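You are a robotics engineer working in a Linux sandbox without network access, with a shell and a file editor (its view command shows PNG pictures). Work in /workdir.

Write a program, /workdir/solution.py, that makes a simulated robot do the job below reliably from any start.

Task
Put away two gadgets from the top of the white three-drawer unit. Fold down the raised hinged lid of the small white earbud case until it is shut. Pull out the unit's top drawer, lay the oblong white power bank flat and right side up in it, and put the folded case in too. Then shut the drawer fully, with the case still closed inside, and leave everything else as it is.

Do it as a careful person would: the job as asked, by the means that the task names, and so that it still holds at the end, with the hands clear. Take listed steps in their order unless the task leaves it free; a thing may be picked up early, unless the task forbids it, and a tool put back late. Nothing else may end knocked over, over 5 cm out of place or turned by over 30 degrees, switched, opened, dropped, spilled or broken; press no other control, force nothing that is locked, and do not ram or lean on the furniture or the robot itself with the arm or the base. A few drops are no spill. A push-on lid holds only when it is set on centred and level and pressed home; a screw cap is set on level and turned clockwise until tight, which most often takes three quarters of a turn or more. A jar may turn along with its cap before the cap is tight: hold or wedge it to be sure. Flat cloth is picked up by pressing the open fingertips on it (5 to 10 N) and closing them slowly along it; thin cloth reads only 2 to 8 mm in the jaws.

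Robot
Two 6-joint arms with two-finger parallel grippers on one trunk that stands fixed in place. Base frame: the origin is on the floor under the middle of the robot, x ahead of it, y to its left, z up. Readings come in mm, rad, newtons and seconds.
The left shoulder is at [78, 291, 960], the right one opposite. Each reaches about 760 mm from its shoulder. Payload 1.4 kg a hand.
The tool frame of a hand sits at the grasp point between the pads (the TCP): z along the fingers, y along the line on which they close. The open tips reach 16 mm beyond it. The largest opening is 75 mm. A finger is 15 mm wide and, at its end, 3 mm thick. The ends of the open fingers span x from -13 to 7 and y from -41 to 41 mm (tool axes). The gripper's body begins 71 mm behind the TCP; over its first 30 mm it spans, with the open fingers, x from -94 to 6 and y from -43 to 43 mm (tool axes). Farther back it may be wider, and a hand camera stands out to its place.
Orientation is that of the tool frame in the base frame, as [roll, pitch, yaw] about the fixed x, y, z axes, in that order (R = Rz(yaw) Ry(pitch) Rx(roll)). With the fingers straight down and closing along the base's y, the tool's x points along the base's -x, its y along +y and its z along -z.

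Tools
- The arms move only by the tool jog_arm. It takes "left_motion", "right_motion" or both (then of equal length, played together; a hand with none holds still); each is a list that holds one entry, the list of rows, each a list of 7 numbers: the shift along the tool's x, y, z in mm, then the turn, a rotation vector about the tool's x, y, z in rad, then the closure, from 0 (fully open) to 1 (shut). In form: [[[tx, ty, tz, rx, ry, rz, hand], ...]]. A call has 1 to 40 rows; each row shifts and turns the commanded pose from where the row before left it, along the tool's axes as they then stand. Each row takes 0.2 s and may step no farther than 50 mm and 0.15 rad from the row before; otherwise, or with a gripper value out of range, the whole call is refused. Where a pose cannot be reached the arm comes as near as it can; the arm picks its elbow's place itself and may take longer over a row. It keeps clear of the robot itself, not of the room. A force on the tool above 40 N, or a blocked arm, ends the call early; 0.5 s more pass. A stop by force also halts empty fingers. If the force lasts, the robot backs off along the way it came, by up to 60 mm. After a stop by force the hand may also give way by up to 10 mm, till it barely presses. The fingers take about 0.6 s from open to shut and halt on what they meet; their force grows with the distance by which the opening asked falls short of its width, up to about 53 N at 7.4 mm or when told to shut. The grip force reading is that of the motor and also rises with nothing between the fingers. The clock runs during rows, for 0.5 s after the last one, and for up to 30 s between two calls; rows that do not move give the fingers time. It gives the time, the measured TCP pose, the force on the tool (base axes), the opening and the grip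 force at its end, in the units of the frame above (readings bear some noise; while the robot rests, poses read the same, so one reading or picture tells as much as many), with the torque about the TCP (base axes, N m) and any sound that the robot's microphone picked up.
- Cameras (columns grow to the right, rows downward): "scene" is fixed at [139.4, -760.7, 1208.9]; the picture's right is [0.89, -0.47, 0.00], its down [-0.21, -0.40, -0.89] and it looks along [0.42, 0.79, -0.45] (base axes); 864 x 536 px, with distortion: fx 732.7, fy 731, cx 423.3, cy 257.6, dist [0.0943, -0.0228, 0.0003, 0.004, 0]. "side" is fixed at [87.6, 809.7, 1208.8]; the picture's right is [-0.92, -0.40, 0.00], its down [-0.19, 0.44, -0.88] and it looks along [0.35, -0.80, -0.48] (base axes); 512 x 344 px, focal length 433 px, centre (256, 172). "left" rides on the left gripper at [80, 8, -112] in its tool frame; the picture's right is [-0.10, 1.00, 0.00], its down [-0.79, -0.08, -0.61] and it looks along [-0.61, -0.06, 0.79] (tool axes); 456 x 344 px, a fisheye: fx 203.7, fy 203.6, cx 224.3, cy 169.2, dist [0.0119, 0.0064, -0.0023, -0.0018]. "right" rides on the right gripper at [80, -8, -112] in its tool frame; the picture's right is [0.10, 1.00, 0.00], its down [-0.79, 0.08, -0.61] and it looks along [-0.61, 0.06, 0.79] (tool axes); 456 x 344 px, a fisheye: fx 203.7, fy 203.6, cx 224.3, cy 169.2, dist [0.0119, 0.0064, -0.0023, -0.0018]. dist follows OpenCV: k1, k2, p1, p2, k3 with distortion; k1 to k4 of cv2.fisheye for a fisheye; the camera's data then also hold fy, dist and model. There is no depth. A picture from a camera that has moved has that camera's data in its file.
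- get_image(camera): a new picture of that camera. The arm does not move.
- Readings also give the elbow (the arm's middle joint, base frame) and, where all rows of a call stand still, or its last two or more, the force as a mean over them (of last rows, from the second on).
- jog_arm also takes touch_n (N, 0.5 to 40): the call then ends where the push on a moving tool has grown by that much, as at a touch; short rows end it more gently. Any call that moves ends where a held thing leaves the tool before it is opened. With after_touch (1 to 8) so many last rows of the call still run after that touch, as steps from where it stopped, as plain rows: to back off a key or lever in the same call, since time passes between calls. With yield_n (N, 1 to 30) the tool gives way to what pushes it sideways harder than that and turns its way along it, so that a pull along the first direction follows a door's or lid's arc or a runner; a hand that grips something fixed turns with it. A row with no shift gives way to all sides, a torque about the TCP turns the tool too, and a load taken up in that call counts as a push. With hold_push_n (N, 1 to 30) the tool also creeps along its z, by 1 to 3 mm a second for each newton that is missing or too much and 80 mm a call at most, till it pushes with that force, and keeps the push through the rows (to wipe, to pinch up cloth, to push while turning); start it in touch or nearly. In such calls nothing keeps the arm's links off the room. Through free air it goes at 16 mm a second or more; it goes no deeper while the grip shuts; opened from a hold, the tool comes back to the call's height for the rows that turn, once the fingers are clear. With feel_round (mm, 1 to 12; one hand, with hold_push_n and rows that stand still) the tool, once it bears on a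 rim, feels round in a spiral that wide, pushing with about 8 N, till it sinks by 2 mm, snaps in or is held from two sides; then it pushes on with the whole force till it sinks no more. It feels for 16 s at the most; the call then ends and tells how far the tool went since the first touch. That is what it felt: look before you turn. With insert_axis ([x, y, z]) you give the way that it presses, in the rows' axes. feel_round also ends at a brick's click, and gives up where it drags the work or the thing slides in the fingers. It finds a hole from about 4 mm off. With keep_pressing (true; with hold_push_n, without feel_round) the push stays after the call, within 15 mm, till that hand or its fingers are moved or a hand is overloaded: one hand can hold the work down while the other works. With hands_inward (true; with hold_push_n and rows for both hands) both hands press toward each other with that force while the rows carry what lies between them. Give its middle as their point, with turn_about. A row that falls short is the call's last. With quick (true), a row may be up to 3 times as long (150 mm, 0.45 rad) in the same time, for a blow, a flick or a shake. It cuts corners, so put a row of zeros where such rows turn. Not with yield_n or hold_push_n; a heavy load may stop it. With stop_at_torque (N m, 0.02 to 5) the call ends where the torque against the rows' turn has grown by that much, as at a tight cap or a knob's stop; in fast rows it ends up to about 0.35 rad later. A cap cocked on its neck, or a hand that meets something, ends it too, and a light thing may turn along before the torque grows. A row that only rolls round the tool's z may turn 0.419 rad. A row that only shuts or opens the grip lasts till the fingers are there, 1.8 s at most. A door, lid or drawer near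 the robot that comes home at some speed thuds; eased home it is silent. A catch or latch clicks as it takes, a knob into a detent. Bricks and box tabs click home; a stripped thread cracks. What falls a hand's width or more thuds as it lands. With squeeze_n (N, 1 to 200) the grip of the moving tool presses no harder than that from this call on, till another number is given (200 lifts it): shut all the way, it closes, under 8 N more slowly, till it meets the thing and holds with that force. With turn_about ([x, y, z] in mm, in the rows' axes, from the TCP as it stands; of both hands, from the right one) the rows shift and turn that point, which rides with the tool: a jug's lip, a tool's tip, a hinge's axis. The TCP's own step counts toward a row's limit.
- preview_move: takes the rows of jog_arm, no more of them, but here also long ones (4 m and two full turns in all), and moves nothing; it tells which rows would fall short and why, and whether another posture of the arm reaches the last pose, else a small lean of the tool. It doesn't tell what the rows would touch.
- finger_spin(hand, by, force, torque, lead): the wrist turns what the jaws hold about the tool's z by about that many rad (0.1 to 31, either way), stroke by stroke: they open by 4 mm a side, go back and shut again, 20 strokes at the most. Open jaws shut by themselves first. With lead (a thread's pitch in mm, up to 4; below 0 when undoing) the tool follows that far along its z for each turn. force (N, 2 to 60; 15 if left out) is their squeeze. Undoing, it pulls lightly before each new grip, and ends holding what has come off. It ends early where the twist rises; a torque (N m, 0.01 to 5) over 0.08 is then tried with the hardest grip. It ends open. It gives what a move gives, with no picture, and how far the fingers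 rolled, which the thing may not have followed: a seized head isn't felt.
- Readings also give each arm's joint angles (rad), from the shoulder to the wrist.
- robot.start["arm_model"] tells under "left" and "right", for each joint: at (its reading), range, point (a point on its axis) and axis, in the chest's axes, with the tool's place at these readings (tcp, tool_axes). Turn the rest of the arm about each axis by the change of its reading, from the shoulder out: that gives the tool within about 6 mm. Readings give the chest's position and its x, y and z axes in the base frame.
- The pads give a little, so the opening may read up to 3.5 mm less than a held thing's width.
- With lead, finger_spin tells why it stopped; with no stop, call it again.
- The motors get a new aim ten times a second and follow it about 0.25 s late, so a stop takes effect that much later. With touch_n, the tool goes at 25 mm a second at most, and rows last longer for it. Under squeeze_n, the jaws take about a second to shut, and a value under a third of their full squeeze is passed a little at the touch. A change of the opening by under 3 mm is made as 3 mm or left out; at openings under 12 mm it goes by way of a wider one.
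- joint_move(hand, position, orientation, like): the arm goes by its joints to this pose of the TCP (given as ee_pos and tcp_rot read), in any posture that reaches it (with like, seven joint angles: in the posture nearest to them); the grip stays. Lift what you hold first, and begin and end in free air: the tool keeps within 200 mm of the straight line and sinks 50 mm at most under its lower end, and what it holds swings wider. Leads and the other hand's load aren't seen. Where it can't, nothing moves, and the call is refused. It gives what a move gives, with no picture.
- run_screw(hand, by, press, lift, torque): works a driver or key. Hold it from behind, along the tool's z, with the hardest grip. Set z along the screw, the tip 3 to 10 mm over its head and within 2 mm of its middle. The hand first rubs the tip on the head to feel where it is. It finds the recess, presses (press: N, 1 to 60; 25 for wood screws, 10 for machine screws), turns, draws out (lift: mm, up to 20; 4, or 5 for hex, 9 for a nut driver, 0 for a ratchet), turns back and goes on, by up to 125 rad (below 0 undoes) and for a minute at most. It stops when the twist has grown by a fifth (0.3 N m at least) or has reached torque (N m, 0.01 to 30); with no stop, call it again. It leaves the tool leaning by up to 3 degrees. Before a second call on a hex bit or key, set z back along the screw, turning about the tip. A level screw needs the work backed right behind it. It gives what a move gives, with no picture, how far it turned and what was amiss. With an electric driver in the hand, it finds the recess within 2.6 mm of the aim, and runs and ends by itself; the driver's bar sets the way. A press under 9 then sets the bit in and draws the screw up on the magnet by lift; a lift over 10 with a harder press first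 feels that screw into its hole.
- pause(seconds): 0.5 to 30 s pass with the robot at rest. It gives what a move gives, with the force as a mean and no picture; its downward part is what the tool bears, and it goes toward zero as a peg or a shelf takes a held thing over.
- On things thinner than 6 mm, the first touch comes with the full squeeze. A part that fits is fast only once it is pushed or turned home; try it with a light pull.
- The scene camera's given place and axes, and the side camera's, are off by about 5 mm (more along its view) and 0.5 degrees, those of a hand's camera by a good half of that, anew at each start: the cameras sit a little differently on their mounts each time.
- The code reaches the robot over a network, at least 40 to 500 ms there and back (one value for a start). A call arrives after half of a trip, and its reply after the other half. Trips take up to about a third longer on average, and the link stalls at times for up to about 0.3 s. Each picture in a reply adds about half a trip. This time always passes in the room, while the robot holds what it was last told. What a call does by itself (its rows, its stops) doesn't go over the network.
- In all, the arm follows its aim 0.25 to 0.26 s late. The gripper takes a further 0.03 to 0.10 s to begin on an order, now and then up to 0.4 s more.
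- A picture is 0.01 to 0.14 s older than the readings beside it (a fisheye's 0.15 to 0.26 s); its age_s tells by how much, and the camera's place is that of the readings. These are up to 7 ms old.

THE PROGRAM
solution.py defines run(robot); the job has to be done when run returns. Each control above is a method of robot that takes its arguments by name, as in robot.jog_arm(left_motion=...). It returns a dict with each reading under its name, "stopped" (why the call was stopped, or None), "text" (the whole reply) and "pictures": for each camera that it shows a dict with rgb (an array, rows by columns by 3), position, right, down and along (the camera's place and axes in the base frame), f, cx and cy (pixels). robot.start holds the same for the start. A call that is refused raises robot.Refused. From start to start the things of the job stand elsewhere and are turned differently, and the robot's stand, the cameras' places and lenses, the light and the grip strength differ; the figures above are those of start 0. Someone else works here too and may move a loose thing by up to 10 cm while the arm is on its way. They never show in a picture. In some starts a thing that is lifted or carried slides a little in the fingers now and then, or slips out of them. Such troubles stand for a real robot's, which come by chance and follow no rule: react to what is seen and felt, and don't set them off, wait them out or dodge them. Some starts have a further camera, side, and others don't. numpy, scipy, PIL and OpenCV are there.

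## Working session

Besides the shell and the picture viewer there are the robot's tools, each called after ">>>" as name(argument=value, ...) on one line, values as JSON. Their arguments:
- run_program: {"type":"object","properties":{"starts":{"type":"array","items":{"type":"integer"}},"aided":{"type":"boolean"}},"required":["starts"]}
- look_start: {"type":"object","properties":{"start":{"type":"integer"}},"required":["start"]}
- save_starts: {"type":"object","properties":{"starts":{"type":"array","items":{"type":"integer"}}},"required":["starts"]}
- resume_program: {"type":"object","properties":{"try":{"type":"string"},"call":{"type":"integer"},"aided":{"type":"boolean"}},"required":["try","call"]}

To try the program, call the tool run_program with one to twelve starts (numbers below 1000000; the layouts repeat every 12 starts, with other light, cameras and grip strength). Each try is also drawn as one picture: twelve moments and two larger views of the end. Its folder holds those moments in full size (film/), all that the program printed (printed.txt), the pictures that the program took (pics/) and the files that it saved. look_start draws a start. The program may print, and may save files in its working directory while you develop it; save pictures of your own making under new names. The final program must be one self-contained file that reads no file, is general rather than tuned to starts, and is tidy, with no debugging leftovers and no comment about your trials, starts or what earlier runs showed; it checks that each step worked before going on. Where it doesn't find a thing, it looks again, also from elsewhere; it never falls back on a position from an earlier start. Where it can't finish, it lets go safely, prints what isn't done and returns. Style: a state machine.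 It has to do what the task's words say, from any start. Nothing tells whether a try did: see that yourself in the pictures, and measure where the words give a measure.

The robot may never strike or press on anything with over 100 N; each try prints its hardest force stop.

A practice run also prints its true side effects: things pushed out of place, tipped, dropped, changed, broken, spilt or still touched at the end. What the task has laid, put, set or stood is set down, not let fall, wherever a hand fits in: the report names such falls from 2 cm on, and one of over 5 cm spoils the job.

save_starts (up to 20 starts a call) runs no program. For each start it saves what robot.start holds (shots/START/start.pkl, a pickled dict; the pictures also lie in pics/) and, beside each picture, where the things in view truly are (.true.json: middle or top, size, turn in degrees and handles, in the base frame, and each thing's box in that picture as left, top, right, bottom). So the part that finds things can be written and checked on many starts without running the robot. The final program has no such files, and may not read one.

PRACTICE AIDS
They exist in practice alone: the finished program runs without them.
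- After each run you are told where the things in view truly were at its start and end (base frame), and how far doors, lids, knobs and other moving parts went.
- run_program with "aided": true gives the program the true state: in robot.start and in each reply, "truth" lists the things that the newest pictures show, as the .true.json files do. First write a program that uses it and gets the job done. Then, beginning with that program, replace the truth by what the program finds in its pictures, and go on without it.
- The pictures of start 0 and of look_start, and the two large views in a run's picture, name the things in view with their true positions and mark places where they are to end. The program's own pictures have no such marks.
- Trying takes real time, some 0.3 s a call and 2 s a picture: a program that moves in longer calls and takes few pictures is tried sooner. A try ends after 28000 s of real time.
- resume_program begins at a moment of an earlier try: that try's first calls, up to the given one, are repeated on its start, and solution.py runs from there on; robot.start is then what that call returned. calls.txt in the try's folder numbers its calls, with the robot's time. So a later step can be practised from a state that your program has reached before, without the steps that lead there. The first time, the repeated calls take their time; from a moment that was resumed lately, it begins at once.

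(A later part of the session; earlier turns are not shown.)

```bash
cd /workdir; cat src/a_geo.py src/b_edges.py src/c_view.py
```

```text
"""Put the earbud case and the power bank away in the top drawer of the white unit.

Everything is planned in the unit's frame: the origin lies on the floor under the middle of
the front edge of its top, x points into the unit, y to its left, z up. Millimetres, radians.
"""
from collections import Counter
from contextlib import suppress
from dataclasses import dataclass, field, replace
from enum import Enum, auto
from itertools import product

import cv2
import numpy as np
from scipy.spatial.transform import Rotation

X, Y, Z = EYE = np.eye(3)
NONE = np.zeros(3)
DOWN = np.diag([-1.0, 1.0, -1.0])       # fingers down, closing along y, camera on the -x side
rad = np.radians

# Shape of the unit
TOP_Z, SLAB_Z, DEPTH, HALF_WIDTH, BODY_HALF = 700.0, 670.6, 324.7, 219.3, 215.5
FRONT_X, FRONT_HALF, FRONT_Z = (-11.9, -1.1), 203.0, (468.0, 647.4)
FLOOR_Z, TUB_X, TUB_Z, INNER_HALF = 464.0, 13.0, 622.0, 190.0
BAR, BAR_HALF, BAR_RADIUS, DRAWER_PITCH = np.array([-35.6, 10.0, 584.6]), 60.0, 4.6, 208.1

# Shape of the gadgets: x across, y along; the hinge of the case is on its +x side
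BANK, DISPLAY = np.array([35.0, 85.0, 14.0]), np.array([19.6, 49.8])
CASE, TRAY_HEIGHT, WALL, LID_THICKNESS = np.array([46.0, 60.0, 22.0]), 18.0, 3.0, 4.0

# Shape of the robot
FULL_OPENING = 75.0
FINGERTIP = np.array([4.0, 0.0, 16.0])
PLATFORM = ((-95, -445, 785), (175, 445, 875))      # with the margin that the robot keeps to it

# Ways of working
FOLD_OPENING, BAR_OPENING = 18.0, 24.0
HOVER, HIGH_HOVER, CARRY_Z, SAFE_Z = 32.0, 70.0, TOP_Z + 45, 800.0
SHUT_SLIDE, WIDE_SLIDE, NEAR_X = 2.5, 190.0, 55.0
HANDHOLDS = BAR, np.array([np.mean(FRONT_X), BAR[1], FRONT_Z[1] + 2])       # the handle, the top of the front


class Trouble(Exception):
    """A step could not be done as planned."""


class OutOfReach(Trouble):
    """No arm can take the poses that a step needs."""


class Lost(Trouble):
    """A gadget is not to be seen from any viewpoint."""


# ---------------------------------------------------------------- geometry

def norm(v):
    return np.linalg.norm(v, axis=-1)


def normed(v):
    return v / (norm(v)[..., None] + 1e-12)


def dot(a, b):
    return np.einsum('...i,...i', a, b)


def turn(vector):
    """Rotation matrices of rotation vectors."""
    vector = np.asarray(vector, float)
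    return Rotation.from_rotvec(vector.reshape(-1, 3)).as_matrix().reshape(vector.shape + (3,))


def turn_vector(matrix):
    return Rotation.from_matrix(matrix.reshape(-1, 3, 3)).as_rotvec().reshape(matrix.shape[:-1])


def about(axis, angle):
    return turn(np.multiply.outer(angle, axis))


def pose(place=NONE, axes=EYE):
    """Homogeneous matrices of places and orientations."""
    place, axes = np.asarray(place, float), np.asarray(axes, float)
    out = np.zeros(np.broadcast_shapes(place.shape[:-1], axes.shape[:-2]) + (4, 4))
    out[..., :3, :3], out[..., :3, 3], out[..., 3, 3] = axes, place, 1
    return out


def nudge(six):
    return pose(six[:3], turn(six[3:6]))


def shifted(frame, by):
    return pose(by) @ frame


def carry(frame, points):
    """Points of a frame, or of several, in the axes that the frame is given in."""
    return np.asarray(points, float) @ frame[..., :3, :3].mT + (frame[:3, 3] if frame.ndim == 2 else frame[..., None, :3, 3])


def grid(*ranges):
    return np.array(list(product(*ranges)), float).T


def between(a, b, shares):
    """Poses on the straight way from a to b."""
    spin = turn_vector(a[:3, :3].T @ b[:3, :3])
    return pose(a[:3, 3] + np.outer(shares, b[:3, 3] - a[:3, 3]), a[:3, :3] @ turn(np.outer(shares, spin)))


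inverse = np.linalg.inv


@dataclass
class Box:
    low: tuple
    high: tuple
    frame: np.ndarray = field(default_factory=pose)

    def distance(self, points):
        local = carry(inverse(self.frame), points)
        gap = np.maximum(np.subtract(self.low, local), local - np.array(self.high))
        return norm(np.maximum(gap, 0)) + np.minimum(gap.max(-1), 0)

    def hides(self, points, eye, shrink=2.0):
        """Whether the lines from the points to the eye pass through the box."""
        local = inverse(self.frame)
        start = carry(local, points)
        way = carry(local, eye) - start + 1e-9
        a, b = (np.add(self.low, shrink) - start) / way, (np.subtract(self.high, shrink) - start) / way
        return np.minimum(np.maximum(a, b).min(-1), 1) > np.maximum(np.minimum(a, b).max(-1), 0)


def unit_boxes(slide):
    """The solid parts of the unit with its top drawer out by so much."""
    front, back = FRONT_X[0] - slide, FRONT_X[1] - slide
    boxes = [Box((0, -HALF_WIDTH, SLAB_Z), (DEPTH, HALF_WIDTH, TOP_Z)),
             Box((front, -FRONT_HALF, FRONT_Z[0]), (back, FRONT_HALF, FRONT_Z[1])),
             Box((back, -FRONT_HALF, FLOOR_Z), (TUB_X - slide, FRONT_HALF, TUB_Z)),
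             Box((back, -FRONT_HALF, FLOOR_Z - 12), (DEPTH, FRONT_HALF, FLOOR_Z)),
             Box((0, -BODY_HALF, 0), (DEPTH, BODY_HALF, FLOOR_Z))]
    for low, high in ((INNER_HALF, BODY_HALF), (-BODY_HALF, -INNER_HALF)):
        boxes.append(Box((0, low, FLOOR_Z), (DEPTH, high, SLAB_Z)))
        boxes.append(Box((back, max(low, -FRONT_HALF), FLOOR_Z), (0, min(high, FRONT_HALF), TUB_Z)))
    return boxes


# ---------------------------------------------------------------- edge models
# A model is a table with one row for each point on an edge. The edge may be rounded, and the
# picture is expected to get darker across it toward OUT (SIGN -1: brighter, 0: either). It shows
# only while the camera lies on the SEEN side of one face and not on the HIDDEN side of another.

POINT, ALONG, OUT, SEEN, HIDDEN = (slice(i, i + 3) for i in range(0, 15, 3))
RADIUS, SIGN = 15, 16


def edge(a, b, count, out=NONE, seen=NONE, hidden=NONE, radius=0.0, sign=1):
    a, b = np.array(a, float), np.array(b, float)
    points = a + np.outer((np.arange(count) + 0.5) / count, b - a)
    return np.hstack([points, np.tile([*normed(b - a), *out, *seen, *hidden, radius, sign], (count, 1))])


def outline(low, high, radius, counts, without=()):
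    """The silhouette edges of a rounded box, but for those beside the faces in 'without'."""
    low, high, rows = np.add(low, radius), np.subtract(high, radius), []
    for k, s, t in product(range(3), (-1, 1), (-1, 1)):
        one, other = s * EYE[k - 1], t * EYE[k - 2]
        if counts[k] and not any(dot(one + other, face) > 0 for face in without):
            start = np.where(one + other > 0, high, low)
            end = start + (high - low) * EYE[k]
            rows += [edge(start, end, counts[k], one + other, one, other, radius),
                     edge(start, end, counts[k], one + other, other, one, radius)]
    return np.vstack(rows)


def rectangle(size, height, sign):
    """The border of a level patch, but for its corners."""
    rows = []
    for k, s in product((0, 1), (-1, 1)):
        middle, half = s * EYE[k] * size[k] / 2 + Z * height, EYE[1 - k] * (size[1 - k] / 2 - 3)
        rows.append(edge(middle - half, middle + half, int(size[1 - k] / 5), s * EYE[k], Z, sign=sign))
    return np.vstack(rows)


def dark_rod(a, b, count):
    return np.vstack([edge(p, q, count, radius=BAR_RADIUS, sign=-1) for p, q in ((a, b), (b, a))])


def placed(model, frame):
    model = model.copy()
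    model[:, POINT] = carry(frame, model[:, POINT])
    for part in (ALONG, OUT, SEEN, HIDDEN):
        model[:, part] = model[:, part] @ frame[:3, :3].T
    return model


def silhouette(model, eye):
    """The model's edge points as seen from the eye, the way across each, and which show."""
    sight = normed(eye - model[..., POINT])
    across = normed(np.cross(model[..., ALONG], sight))
    across *= np.where(dot(across, model[..., OUT]) < 0, -1, 1)[..., None]
    shows = (dot(sight, model[..., SEEN]) >= 0) & (dot(sight, model[..., HIDDEN]) <= 0)
    shows &= np.abs(dot(sight, model[..., ALONG])) < 0.97
    return model[..., POINT] + across * model[..., RADIUS, None], across, shows


def handle_edges(level):
    middle = BAR - Z * DRAWER_PITCH * level
    ends = [middle + Y * BAR_HALF * s for s in (-1, 1)]
    posts = [dark_rod(end + X * 6, end + X * 21, 3) for end in ends]
    return np.vstack([dark_rod(ends[0] + Y * 8, ends[1] - Y * 8, 10), *posts])


BODY_EDGES = np.vstack([
    outline((0, -HALF_WIDTH, SLAB_Z), (DEPTH, HALF_WIDTH, TOP_Z), 7, (24, 32, 0)),
    outline((0, -BODY_HALF, 60), (DEPTH, BODY_HALF, FLOOR_Z), 1, (0, 0, 10), [X]),
    handle_edges(1), handle_edges(2)])
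DRAWER_EDGES = np.vstack([
    outline((FRONT_X[0], -FRONT_HALF, FRONT_Z[0]), (FRONT_X[1], FRONT_HALF, FRONT_Z[1]), 2, (0, 28, 10), [-Z]),
    handle_edges(0)])


def unit_edges(slide):
    return np.vstack([BODY_EDGES, placed(DRAWER_EDGES, pose(-X * slide))])


def lid_frame(angle):
    return pose((CASE[0] / 2, 0, TRAY_HEIGHT), about(Y, angle))


LID_PLATE = (-CASE[0], -CASE[1] / 2, 1), (0, CASE[1] / 2, LID_THICKNESS), 1.4
RAISED_LID_EDGES = outline(*LID_PLATE, (6, 10, 0), [X]) * np.r_[np.ones(SIGN), 0]
RIM_EDGES = rectangle(CASE[:2] - 2 * WALL, TRAY_HEIGHT, -1)
SHUT_CASE_EDGES = placed(outline(*LID_PLATE, (9, 12, 0)), lid_frame(0))
BANK_OUTLINE = outline(BANK * (-0.5, -0.5, 0), BANK * (0.5, 0.5, 1), 4.3, (4, 8, 0))
BANK_EDGES = np.vstack([rectangle(DISPLAY, BANK[2], -1), BANK_OUTLINE])


def open_case_edges(lid):
    return np.vstack([RIM_EDGES, placed(RAISED_LID_EDGES, lid_frame(lid))])


def finger_edges(opening):
    """Outline of the two dark fingers, in the tool's frame."""
    inner = [(-8.2, 0, 13), (-18.9, 0, 0), (-28.6, 0, -15), (-38.7, 0, -30)]
    outer = [(7, 2.2, 13), (7, 4.2, 0), (7, 7.8, -15), (7, 14.3, -30), (7, 20.9, -45), (7, 22.7, -62)]
    rows = []
    for side, (line, out) in product((-1, 1), ((inner, -Y), (outer, Y))):
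        points = (np.array(line) + Y * opening / 2) * (1, side, 1)
        rows += [edge(a, b, 5, out * side, sign=-1) for a, b in zip(points, points[1:])]
    return np.vstack(rows)


# ---------------------------------------------------------------- pictures

def sample(image, pixels):
    flat = pixels.reshape(-1, pixels.shape[-2], 2).astype(np.float32)
    values = cv2.remap(image, flat[..., 0], flat[..., 1], cv2.INTER_LINEAR)
    return values.reshape(pixels.shape[:-1] + image.shape[2:])


class View:
    """One picture, with the pose of its camera and a mask of the pixels that count."""

    def __init__(self, picture):
        self.lens = picture
        axes = np.array([picture['right'], picture['down'], picture['along']], float).T
        self.pose = pose(picture['position'], Rotation.from_matrix(axes).as_matrix())
        grey = np.log(np.asarray(picture['rgb'], np.float32).mean(2) + 8)
        self.grey = cv2.GaussianBlur(grey, (0, 0), 0.8)
        self.mask = np.zeros(grey.shape, np.float32)
        self.mask[3:-3, 3:-3] = 1
        self.fisheye = picture.get('model') == 'fisheye'
        if self.fisheye:
            rows, columns = np.indices(grey.shape)
            self.mask[np.hypot(columns - picture['cx'], rows - picture['cy']) > 1.05 * picture['f']] = 0

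    @property
    def eye(self):
        return self.pose[:3, 3]

    def blur(self, length, point):
        """So many mm at a point, in pixels."""
        return length * self.lens['f'] / norm(self.eye - point)

    def project(self, points, camera=None):
        camera = self.pose if camera is None else camera
        x, y, z = np.moveaxis((points - camera[:3, 3]) @ camera[:3, :3], -1, 0)
        k = [*self.lens.get('dist', ()), 0, 0, 0, 0, 0]
        if self.fisheye:
            r = np.hypot(x, y) + 1e-9
            angle = np.arctan2(r, z)
            scale = angle * np.polyval([k[3], k[2], k[1], k[0], 1], np.minimum(angle, 1.5) ** 2) / r
            u, v = x * scale, y * scale
        else:
            u, v = (np.clip(w / np.maximum(z, 1e-3), -1.2, 1.2) for w in (x, y))
            r = u * u + v * v
            scale = np.polyval([k[4], k[1], k[0], 1], r)
            u, v = (u * scale + 2 * k[2] * u * v + k[3] * (r + 2 * u * u),
                    v * scale + 2 * k[3] * u * v + k[2] * (r + 2 * v * v))
        return np.stack([u * self.lens['f'] + self.lens['cx'],
                         v * self.lens.get('fy', self.lens['f']) + self.lens['cy']], -1)

    def blank(self, corners, camera=None, margin=3):
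        """Take a convex body out of the pixels that count."""
        corners = np.asarray(corners, float)
        points = np.vstack([corners + (corner - corners) * share for corner in corners for share in (0, 0.35)])
        hull = cv2.convexHull(np.round(self.project(points, camera)).astype(np.int32))
        cv2.fillConvexPoly(self.mask, hull, 0)
        cv2.polylines(self.mask, [hull], True, 0, 2 * margin + 1)

    def blank_gripper(self, mount, opening):
        finger = np.array([(7, 0, 17), (-4, 0, 17), (7, 3, 17), (7, 22, -45), (7, 23, -71), (7, 0, -71), (-75, 0, -62)])
        for side in (-1, 1):
            self.blank((finger + Y * opening / 2) * (1, side, 1), mount)
        self.blank(list(product((7,), (-20, opening / 2 + 23), (-61, -75))), mount)
        self.blank(list(product((7, -94), (-60, 60), (-73, -130))), mount)

    def trace(self, model, blocks=(), camera=None):
        """Where the model's edges fall in the picture, the way they get darker, and which show."""
        camera = self.pose if camera is None else camera
        points, across, shows = silhouette(model, camera[:3, 3])
        for box in blocks:
            shows &= ~box.hides(points, camera[:3, 3])
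        pixels = self.project(points, camera)
        along = normed(self.project(points + model[:, ALONG], camera) - pixels)
        darker = along[:, ::-1] * (-1, 1)
        outward = np.sign(dot(self.project(points + across, camera) - pixels, darker))
        darker *= np.where(model[:, SIGN] < 0, -outward, outward)[:, None]
        return pixels, darker, shows & (sample(self.mask, pixels) > 0.99)

    def seek(self, pixels, darker, either, reach):
        """The best step in brightness near each pixel: how far off it lies, and its weight."""
        steps = np.arange(-reach - 1, reach + 1.1, 0.5)
        line = pixels[:, None] + darker[:, None] * steps[:, None]
        left, middle, right = (sample(self.grey, line + darker[:, None, ::-1] * (-k, k)) for k in (-1.5, 0, 1.5))
        profile, askew, steps = (left + middle + right) / 3, np.abs(left - right)[:, 2:-2] / 3, steps[2:-2]
        slope = profile[:, :-2] - profile[:, 2:]
        slope[either] = np.abs(slope[either])
        before, peak, after = slope[:, :-2], slope[:, 1:-1], slope[:, 2:]
        offset = steps + 0.25 * np.clip((before - after) / np.minimum(before - 2 * peak + after, -1e-6), -1, 1)
        peak = np.where(peak >= np.maximum(np.maximum(before, after), np.maximum(3 * askew, 0.012)), peak, 0)
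        best = np.arange(len(peak)), np.argmax(peak * np.exp(-0.85 * (steps / reach) ** 2), 1)
        return offset[best], np.minimum(peak[best] / 0.035, 1)

    def slopes(self, blur):
        """For each pixel the way in which the picture gets darker across the nearest edge, if that is near and clear."""
        grey = cv2.GaussianBlur(self.grey, (0, 0), 0.5 * blur)
        slope = -np.dstack([cv2.Sobel(grey, -1, 1, 0), cv2.Sobel(grey, -1, 0, 1)]) / 8
        size, way, pixels = norm(slope), normed(slope), np.dstack(np.indices(grey.shape)[::-1])
        crest = size >= np.maximum(np.maximum(sample(size, pixels + way), sample(size, pixels - way)), 0.003)
        distance, nearest = cv2.distanceTransformWithLabels(np.uint8(~crest), cv2.DIST_L2, 5, labelType=cv2.DIST_LABEL_PIXEL)
        fading = np.exp(-0.125 * (distance / blur) ** 2) * self.mask
        return (slope / (size + 0.005)[..., None])[crest][nearest - 1] * fading[..., None]

    def sweep(self, model, xs, ys, yaws, blur, blocks=()):
        """How well the upright model fits at each place and yaw: the sum of its edges, and their number."""
        step, slopes = xs[1] - xs[0], self.slopes(blur)
        points = model[:, POINT] + normed(model[:, OUT]) * model[:, RADIUS, None]
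        pad = int(norm(points[:, :2]).max() / step) + 2
        wide = np.meshgrid(*(v[0] + step * np.arange(-pad, len(v) + pad) for v in (xs, ys)), indexing='ij')
        kinds, kind_of = np.unique(np.c_[np.round(points[:, 2]), model[:, 3:]], axis=0, return_inverse=True)
        total, count = np.zeros((2, len(yaws), len(xs), len(ys)), np.float32)
        for height in np.unique(kinds[:, 0]):
            plane = np.dstack([*wide, np.full_like(wide[0], height)])
            pixels, sight = self.project(plane), normed(self.eye - plane).astype(np.float32)
            slope, valid = sample(slopes, pixels), sample(self.mask, pixels) > 0.99
            for box in blocks:
                valid &= ~box.hides(plane, self.eye)
            darker = np.dstack([dot(self.project(plane + axis) - pixels, slope) for axis in EYE])
            sideways, strength = np.cross(sight, normed(darker).astype(np.float32)), dot(slope, slope)
            for k, (i, yaw) in product(np.flatnonzero(kinds[:, 0] == height), enumerate(yaws)):
                spin = about(Z, yaw).astype(np.float32)
                along, out, seen, hidden = kinds[k, 1:13].reshape(4, 3).astype(np.float32) @ spin.T
                shows = valid & (sight @ seen >= 0) & (sight @ hidden <= 0)
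                fit = sideways @ along * np.where(sight @ np.cross(out, along) < 0, -1, 1)
                fit = strength * (fit ** 2 / (1.01 - (sight @ along) ** 2)) ** 2 * (shows & (fit * kinds[k, -1] >= 0))
                for a, b in np.round(points[kind_of.ravel() == k] @ spin[:2].T / step).astype(int) + pad:
                    total[i] += fit[a:a + len(xs), b:b + len(ys)]
                    count[i] += shows[a:a + len(xs), b:b + len(ys)]
        return total, count

    def aim(self, model, blocks, limit=rad(10), step=rad(0.7)):
        """The turn of the camera about its own axes that best lays the model on the picture."""
        _, darker, shows = self.trace(model, blocks)
        rays = carry(inverse(self.pose), silhouette(model, self.eye)[0][shows])
        angles, slopes, best = np.arange(-limit, limit + step / 2, step), self.slopes(1.5), (-1, NONE)
        for roll in angles[::2]:
            turns = np.array(list(product(angles, angles, [roll])))
            fit = dot(sample(slopes, self.project(rays @ turn(turns), pose())), darker[shows])
            fit = (np.maximum(fit, 0) ** 2).sum(1)
            best = max(best, (fit.max(), turns[fit.argmax()]), key=lambda item: item[0])
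        return best[1]


@dataclass
class Fit:
    value: np.ndarray
    spread: np.ndarray      # covariance
    counts: np.ndarray      # edge points in view, for each picture
    found: np.ndarray       # those that lie where the model has them
    stray: float            # a price for straying from the prior

    @property
    def share(self):
        return self.found.sum() / max(self.counts.sum(), 1)

    @property
    def merit(self):
        return self.found.sum() - self.stray


def fit_edges(views, scene, prior, spread, reaches, start=None, blocks=()):
    """Least-squares fit of a model to the pictures. scene(value) gives the model and the cameras' poses."""
    root = np.linalg.cholesky(spread)
    state = np.zeros(len(prior)) if start is None else np.linalg.solve(root, start - prior)
    for reach in reaches:
        scenes = [scene(prior + root @ (state + 1e-3 * step)) for step in (0 * state, *np.eye(len(state)))]
        normal, pull, (found, counts) = np.eye(len(state)), -state, np.zeros((2, len(views)))
        for k, view in enumerate(views):
            pixels, darker, shows = view.trace(scenes[0][0], blocks, scenes[0][1][k])
            if not shows.any():
                continue
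            pixels, darker = pixels[shows], darker[shows]
            offset, weight = view.seek(pixels, darker, scenes[0][0][shows, SIGN] == 0, reach)
            moved = [view.project(silhouette(model[shows], cameras[k][:3, 3])[0], cameras[k]) for model, cameras in scenes[1:]]
            slopes = dot(np.array(moved) - pixels, darker) / 1e-3
            found[k], counts[k] = weight[np.abs(offset) < 1.2].sum(), len(pixels)
            weight = weight / (1 + (offset / (0.3 * reach)) ** 2)
            normal, pull = normal + (slopes * weight) @ slopes.T, pull + slopes @ (weight * offset)
        state = state + np.linalg.solve(normal, pull)
    return Fit(prior + root @ state, root @ inverse(normal) @ root.T, counts, found, state @ state / 2)


def variances(*sigmas):
    return np.diag(np.hstack(sigmas).astype(float) ** 2)
```

```bash
cd /workdir; cat src/d_arm.py src/e_gadget.py
```

```text
# ---------------------------------------------------------------- arms

JOINTS = [0, 1, 3, 4, 5, 6]
FRICTION = np.array([4, 11, 10, 10, 6, 5]) / 1000       # a joint comes to rest about so far short of its aim
STRAIGHT = np.array([0, 0, 0.58, 0, 0, 0])              # a nearly straight elbow does not hold its place
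FOLDED = np.array([0.6, -0.2, 2.35, 0.55, 1.57, 0])     # drawn in, so that it sweeps little room as it turns aside
PARKED = np.r_[-0.2, FOLDED[1:]]
FLEX = np.r_[[1.5] * 3, [rad(0.3)] * 3]                 # error of the tool that differs from look to look


class Arm:
    """One arm: its kinematics, the errors of its readings as the camera shows them, and its moves."""

    def __init__(self, robot, name):
        self.robot, self.name, self.side = robot, name, 1 if name == 'left' else -1
        start, model = robot.start, robot.start['arm_model'][name]
        chest = pose(start['chest position'], np.array(start['chest axes'], float).T)
        self.zero, self.limits = np.array(model['at'])[JOINTS], np.array(model['range'])[JOINTS]
        self.points = carry(chest, np.array(model['point'])[JOINTS])
        self.axes = normed(np.array(model['axis'])[JOINTS] @ chest[:3, :3].T)
        self.tool = chest @ pose(model['tcp'], Rotation.from_matrix(np.array(model['tool_axes']).T).as_matrix())
        tool = pose(start[name + '_ee_pos'], Rotation.from_euler('xyz', start[name + '_tcp_rot']).as_matrix())
        self.given_mount = inverse(tool) @ View(start['pictures'][name]).pose
        self.base = pose()                              # the robot's base in the unit's frame
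        self.errors = np.zeros(15)                      # joint offsets, shift of the base, flex at the tool
        self.spread = variances(rad([1.5, 2.5, 3, 4, 4, 3]), [14] * 3, FLEX)
        self.mount_errors = np.zeros(6), variances([2.5] * 3, [rad(0.3)] * 3)
        self.last_look = None                           # the tool's pose at the last look that fitted
        self.lags = np.array([-FRICTION, FRICTION])     # of each joint after a move down or up
        self.heading = np.zeros(6)
        self.closure = 0.0
        self.adrift = False                             # a row fell short, so the commanded pose is in doubt
        self.read(start)
        self.aim = self.angles.copy()                   # joint angles of the commanded pose

    def read(self, reply):
        self.reply = reply
        self.angles = np.array(reply[self.name + '_joint angles'])[JOINTS]
        self.opening = reply[self.name + '_opening']

    # kinematics

    def chain(self, angles, errors=None):
        """The tool's pose, a point on each joint's axis, and the axes."""
        errors = self.errors if errors is None else errors
        spins = turn((angles + errors[:6] - self.zero)[..., None] * self.axes)
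        frame, points, axes = np.broadcast_to(shifted(self.base, errors[6:9]), angles.shape[:-1] + (4, 4)), [], []
        for k, (point, axis) in enumerate(zip(self.points, self.axes)):
            points.append(frame[..., :3, :3] @ point + frame[..., :3, 3])
            axes.append(frame[..., :3, :3] @ axis)
            frame = frame @ pose(point - spins[..., k, :, :] @ point, spins[..., k, :, :])
        return frame @ self.tool @ nudge(errors[9:15]), np.stack(points, -2), np.stack(axes, -2)

    @property
    def pose(self):
        return self.chain(self.angles)[0]

    @property
    def parked(self):
        return np.abs(self.angles - PARKED).max() < 0.2

    @property
    def mount(self):
        return self.given_mount @ nudge(self.mount_errors[0])

    def drawn_in(self, poses, inward, up):
        """Poses moved level toward the shoulder, and up."""
        way = normed((carry(self.base, self.points[1]) - poses[..., :3, 3]) * (1, 1, 0))
        return shifted(poses, way * inward + Z * up)

    def solve(self, goals, seed=None):
        """Joint angles for tool poses, and the room that each leaves to the joints' limits (below 0: out of reach)."""
        seed = np.array([0.5, 1.0, 1.3, 0.3, 1.57, 0.0]) if seed is None else seed
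        angles = np.broadcast_to(seed, (len(goals), 6)).copy()
        active, miss = np.arange(len(goals)), np.zeros(len(goals))
        for _ in range(25):
            tool, points, axes = self.chain(angles[active])
            place, goal = tool[:, :3, 3], goals[active]
            error = np.hstack([goal[:, :3, 3] - place, 200 * turn_vector(goal[:, :3, :3] @ tool[:, :3, :3].mT)])
            slopes = np.concatenate([np.cross(axes, place[:, None] - points), 200 * axes], -1)
            step = np.linalg.solve(slopes @ slopes.mT + 20 * np.eye(6), slopes @ error[..., None])[..., 0]
            step /= np.maximum(1, np.abs(step).max(1, keepdims=True) / 0.4)
            angles[active], miss[active] = np.clip(angles[active] + step, *self.limits.T), norm(error)
            active = active[miss[active] > 0.2]
            if not len(active):
                break
        room = np.minimum(angles - self.limits[:, 0] - STRAIGHT, self.limits[:, 1] - angles).min(1)
        return angles, np.where(miss < 1, room, -1)

    def spheres(self, angles, opening):
        """Balls that cover the hand, but for its fingertips, and the forearm."""
        hand = [(88, 8 * self.side, -119, 21, 0), (45, 8 * self.side, -119, 9, 0), (-44, 0, -122, 36, 0), (-44, 0, -175, 34, 0)]
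        for s in (-1, 1):
            hand += [(-3, s * 7, -30, 10, s), (-3, s * 12, -58, 11, s), (-45, s * 5, -42, 8, s), (-85, s * 11, -66, 12, s),
                     (-80, s * 30, -86, 15, 0), (-8, s * 30, -86, 15, 0)]
        hand = np.array(hand, float)                    # place, radius, and the finger that it moves with
        tool, points, axes = self.chain(angles)
        elbow, wrist, motor = points[..., 2, :], points[..., 3, :], points[..., 4, :]
        rise = np.cross(normed(wrist - elbow), axes[..., 2, :])
        arm = [motor + 24 * axes[..., 4, :] * np.sign(dot(axes[..., 4, :], motor - points[..., 5, :]))[..., None], wrist]
        arm += [elbow + (wrist - elbow) * k + rise * 50 * (1 - k) for k in (0.25, 0.5, 0.75)]
        centres = carry(tool, hand[:, :3] + np.multiply.outer(opening, np.outer(hand[:, 4], Y / 2)))
        return np.concatenate([centres, np.stack(arm, -2)], -2), np.r_[hand[:, 3], 41, 42, 36, 36, 36]

    def clearance(self, angles, opening, boxes):
        centres, radii = self.spheres(angles, opening)
        boxes = [*boxes, Box(*PLATFORM, shifted(self.base, self.errors[6:9]))]
        return np.min([(box.distance(centres) - radii).min(-1) for box in boxes], 0)

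    def strain(self, poses, opening, boxes, margin=25.0):
        """A cost for tool poses, which grows near the joints' limits and near the boxes."""
        angles, room = self.solve(poses.reshape(-1, 4, 4))
        clearance = self.clearance(angles.reshape(poses.shape[:-2] + (6,)), opening, boxes)
        return crowding(room.reshape(clearance.shape), 0.04, 0.3) + crowding(clearance, 0.3 * margin, margin)

    def shaft(self, low, boxes):
        """The cost, the foot and the head of a roomy upright line that leads from beside a pose to the safe height."""
        asides = grid(np.arange(-70, 51, 10), np.arange(-60, 61, 15), [0]).T
        lines = shifted(low, asides + np.linspace(0, SAFE_Z - low[2, 3], 9)[:, None, None] * Z)
        cost = self.strain(lines, FULL_OPENING, boxes).max(0)
        best = np.argmin(np.minimum(cost, 20) + norm(asides) / 40)
        return cost[best], *lines[[0, -1], best]

    # moves

    def jog(self, aims, **options):
        """Command the joint angles one after the other, as rows of tool steps."""
        frames = self.chain(np.vstack([self.aim, aims]), 0 * self.errors)[0]
        rows = []
        for a, b in zip(frames, frames[1:]):
            whole = inverse(a) @ b
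            count = int(max(norm(whole[:3, 3]) / 45, norm(turn_vector(whole[:3, :3])) / 0.14)) + 1
            way = between(a, b, np.linspace(0, 1, count + 1))
            rows += [[*s[:3, 3].tolist(), *turn_vector(s[:3, :3]).tolist(), self.closure] for s in inverse(way[:-1]) @ way[1:]]
        for first in range(0, len(rows), 40):
            self.read(self.robot.jog_arm(**{self.name + '_motion': [rows[first:first + 40]]}, **options))
            self.adrift |= any('out of reach' in key for key in self.reply)
            if self.reply['stopped']:
                self.aim = self.angles.copy()
                raise Trouble(f'the {self.name} arm was stopped: {self.reply["stopped"]}')
        self.aim = np.array(aims[-1])

    def follow(self, path, free=True):
        """Pass through joint angles, each aimed beyond by what friction will hold back."""
        if free and self.adrift:
            self.anchor()
        aims, last = [], self.angles
        for angles in path:
            self.heading = np.where(np.abs(angles - last) > 0.0015, np.sign(angles - last), self.heading)
            last = np.where(np.abs(angles - last) > 0.0015, angles, last)
            aims.append(angles + self.lags.mean(0) + self.heading * np.diff(self.lags, axis=0)[0] / 2)
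        start = self.angles
        self.jog(np.clip(aims, *self.limits.T))
        if free and not self.adrift and self.angles[2] > STRAIGHT[2] + 0.1:
            for k in np.flatnonzero((self.angles - start) * self.heading > 0.004):
                row = int(self.heading[k] > 0)
                self.lags[row, k] += 0.35 * np.clip(self.aim[k] - self.angles[k] - self.lags[row, k], -0.012, 0.012)

    def track(self, goals, step):
        """Joint angles along straight lines through tool poses, about a step (mm) apart and slower at the ends."""
        goals = np.array([self.pose, *goals])
        lengths = [max(norm(b[:3, 3] - a[:3, 3]), 250 * norm(turn_vector(a[:3, :3].T @ b[:3, :3])), 0.1)
                   for a, b in zip(goals, goals[1:])]
        marks = np.r_[0, np.cumsum(lengths)]
        places = np.interp(eased(marks[-1] / step) * marks[-1], marks, np.arange(len(goals)))
        poses = [between(goals[k], goals[k + 1], [s - k])[0] for s in places for k in [min(int(s), len(goals) - 2)]]
        angles, room = self.solve(np.array(poses), self.angles)
        if room.min() < -0.25:
            raise Trouble(f'the {self.name} arm cannot reach along the way')
        return angles

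    def glide(self, *goals, step=12.0, free=True):
        self.follow(self.track(goals, step), free)

    def anchor(self):
        """Command the pose that the arm is at, in the robot's own terms."""
        reply, self.aim, self.adrift = self.reply, self.angles.copy(), False
        self.read(self.robot.joint_move(hand=self.name, position=list(reply[self.name + '_ee_pos']),
                                        orientation=list(reply[self.name + '_tcp_rot']),
                                        like=list(reply[self.name + '_joint angles'])))

    def swing(self, angles):
        """Go to joint angles by turning the joints evenly."""
        way = angles - self.angles
        if np.abs(way).max() > 0.03:
            self.follow(self.angles + np.outer(eased(np.abs(way * (1.5, 1.5, 1.3, 1, 1, 0.8)).max() / 0.11), way))

    def miss(self, goal):
        return carry(self.pose, FINGERTIP) - carry(goal, FINGERTIP)

    def enter(self, goal, back, tolerance):
        """Come to a pose in a straight line from so far back; try again, aimed off by the miss, if it misses."""
        aim = goal
        for _ in range(3):
            if self.adrift:
                self.anchor()
            self.glide(shifted(aim, back), aim, step=6, free=False)
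            if norm(self.miss(goal)) < tolerance:
                return
            aim = shifted(aim, -np.clip(0.6 * self.miss(goal), -4, 4))
            self.glide(shifted(self.pose, 1.3 * back), step=8, free=False)
        raise Trouble(f'the {self.name} hand does not get to its place')

    def press(self, way, behind, limit):
        """Creep on till something holds the hand back by so many mm, and tell whether it did."""
        start, stride = self.pose, 3.5
        step = self.solve(shifted(start, way * stride)[None], self.angles)[0][0] - self.angles
        for asked in np.arange(stride, limit + stride, stride):
            self.jog(np.clip(self.aim + np.outer((0.25, 0.5, 0.75, 1), step), *self.limits.T))
            if asked - dot(carry(self.pose, FINGERTIP) - carry(start, FINGERTIP), way) > behind:
                return True
        return False

    def relax(self):
        """Stop pushing on whatever the hand touches."""
        aim = self.angles + self.lags.mean(0)
        self.jog([(self.aim + aim) / 2, aim])

    def grip(self, opening, **options):
        self.closure = float(np.clip(1 - opening / FULL_OPENING, 0, 1))
        self.jog([self.aim] * 2, **options)

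    def rest(self):
        for _ in range(4):
            before = self.pose
            self.read(self.robot.pause(seconds=0.5))
            if norm(self.miss(before)) < 1.5:
                return


def crowding(room, least, ample):
    """A cost that is nil with ample room and infinite with too little."""
    return np.where(room > least, 4 * np.maximum(1 - room / ample, 0) ** 2, np.inf)


def eased(steps):
    """Shares of a way, in about so many even steps, that start and end slowly."""
    even = max(int(np.ceil(steps - 1.6)), 0)
    sizes = np.r_[0.4, np.ones(even), 0.6, 0.3, 0.1]
    return np.cumsum(sizes) / sizes.sum()



# ---------------------------------------------------------------- gadgets

@dataclass
class Gadget:
    name: str
    size: np.ndarray
    lids: tuple                 # the lid angles at which to search for it
    frame: np.ndarray = None    # at the middle of the underside, where it was last seen
    lid: float = 0.0
    laid: bool = False          # it has been set down in the drawer
    misses: int = 0             # tries to pick it up since it was last held or drawn near

    def edges(self, lid):
        return BANK_EDGES if self.size is BANK else open_case_edges(lid) if lid else SHUT_CASE_EDGES

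    @property
    def yaw(self):
        return np.arctan2(self.frame[1, 0], self.frame[0, 0])

    @property
    def corners(self):
        """Its corners and the middles of its level edges and faces."""
        return np.array(list(product((-0.5, 0, 0.5), (-0.5, 0, 0.5), (0, 1)))) * self.size

    @property
    def in_drawer(self):
        return self.frame is not None and self.frame[2, 3] < SLAB_Z

    @property
    def box(self):
        return Box(self.corners[0], self.corners[-1] + Z * CASE[0] * np.sin(self.lid), self.frame)

    def apart(self, other):
        """How far the two outlines lie from each other."""
        corners = carry(self.frame, self.corners)[:, None] - carry(other.frame, other.corners)
        return norm(corners).min(1).max()
```

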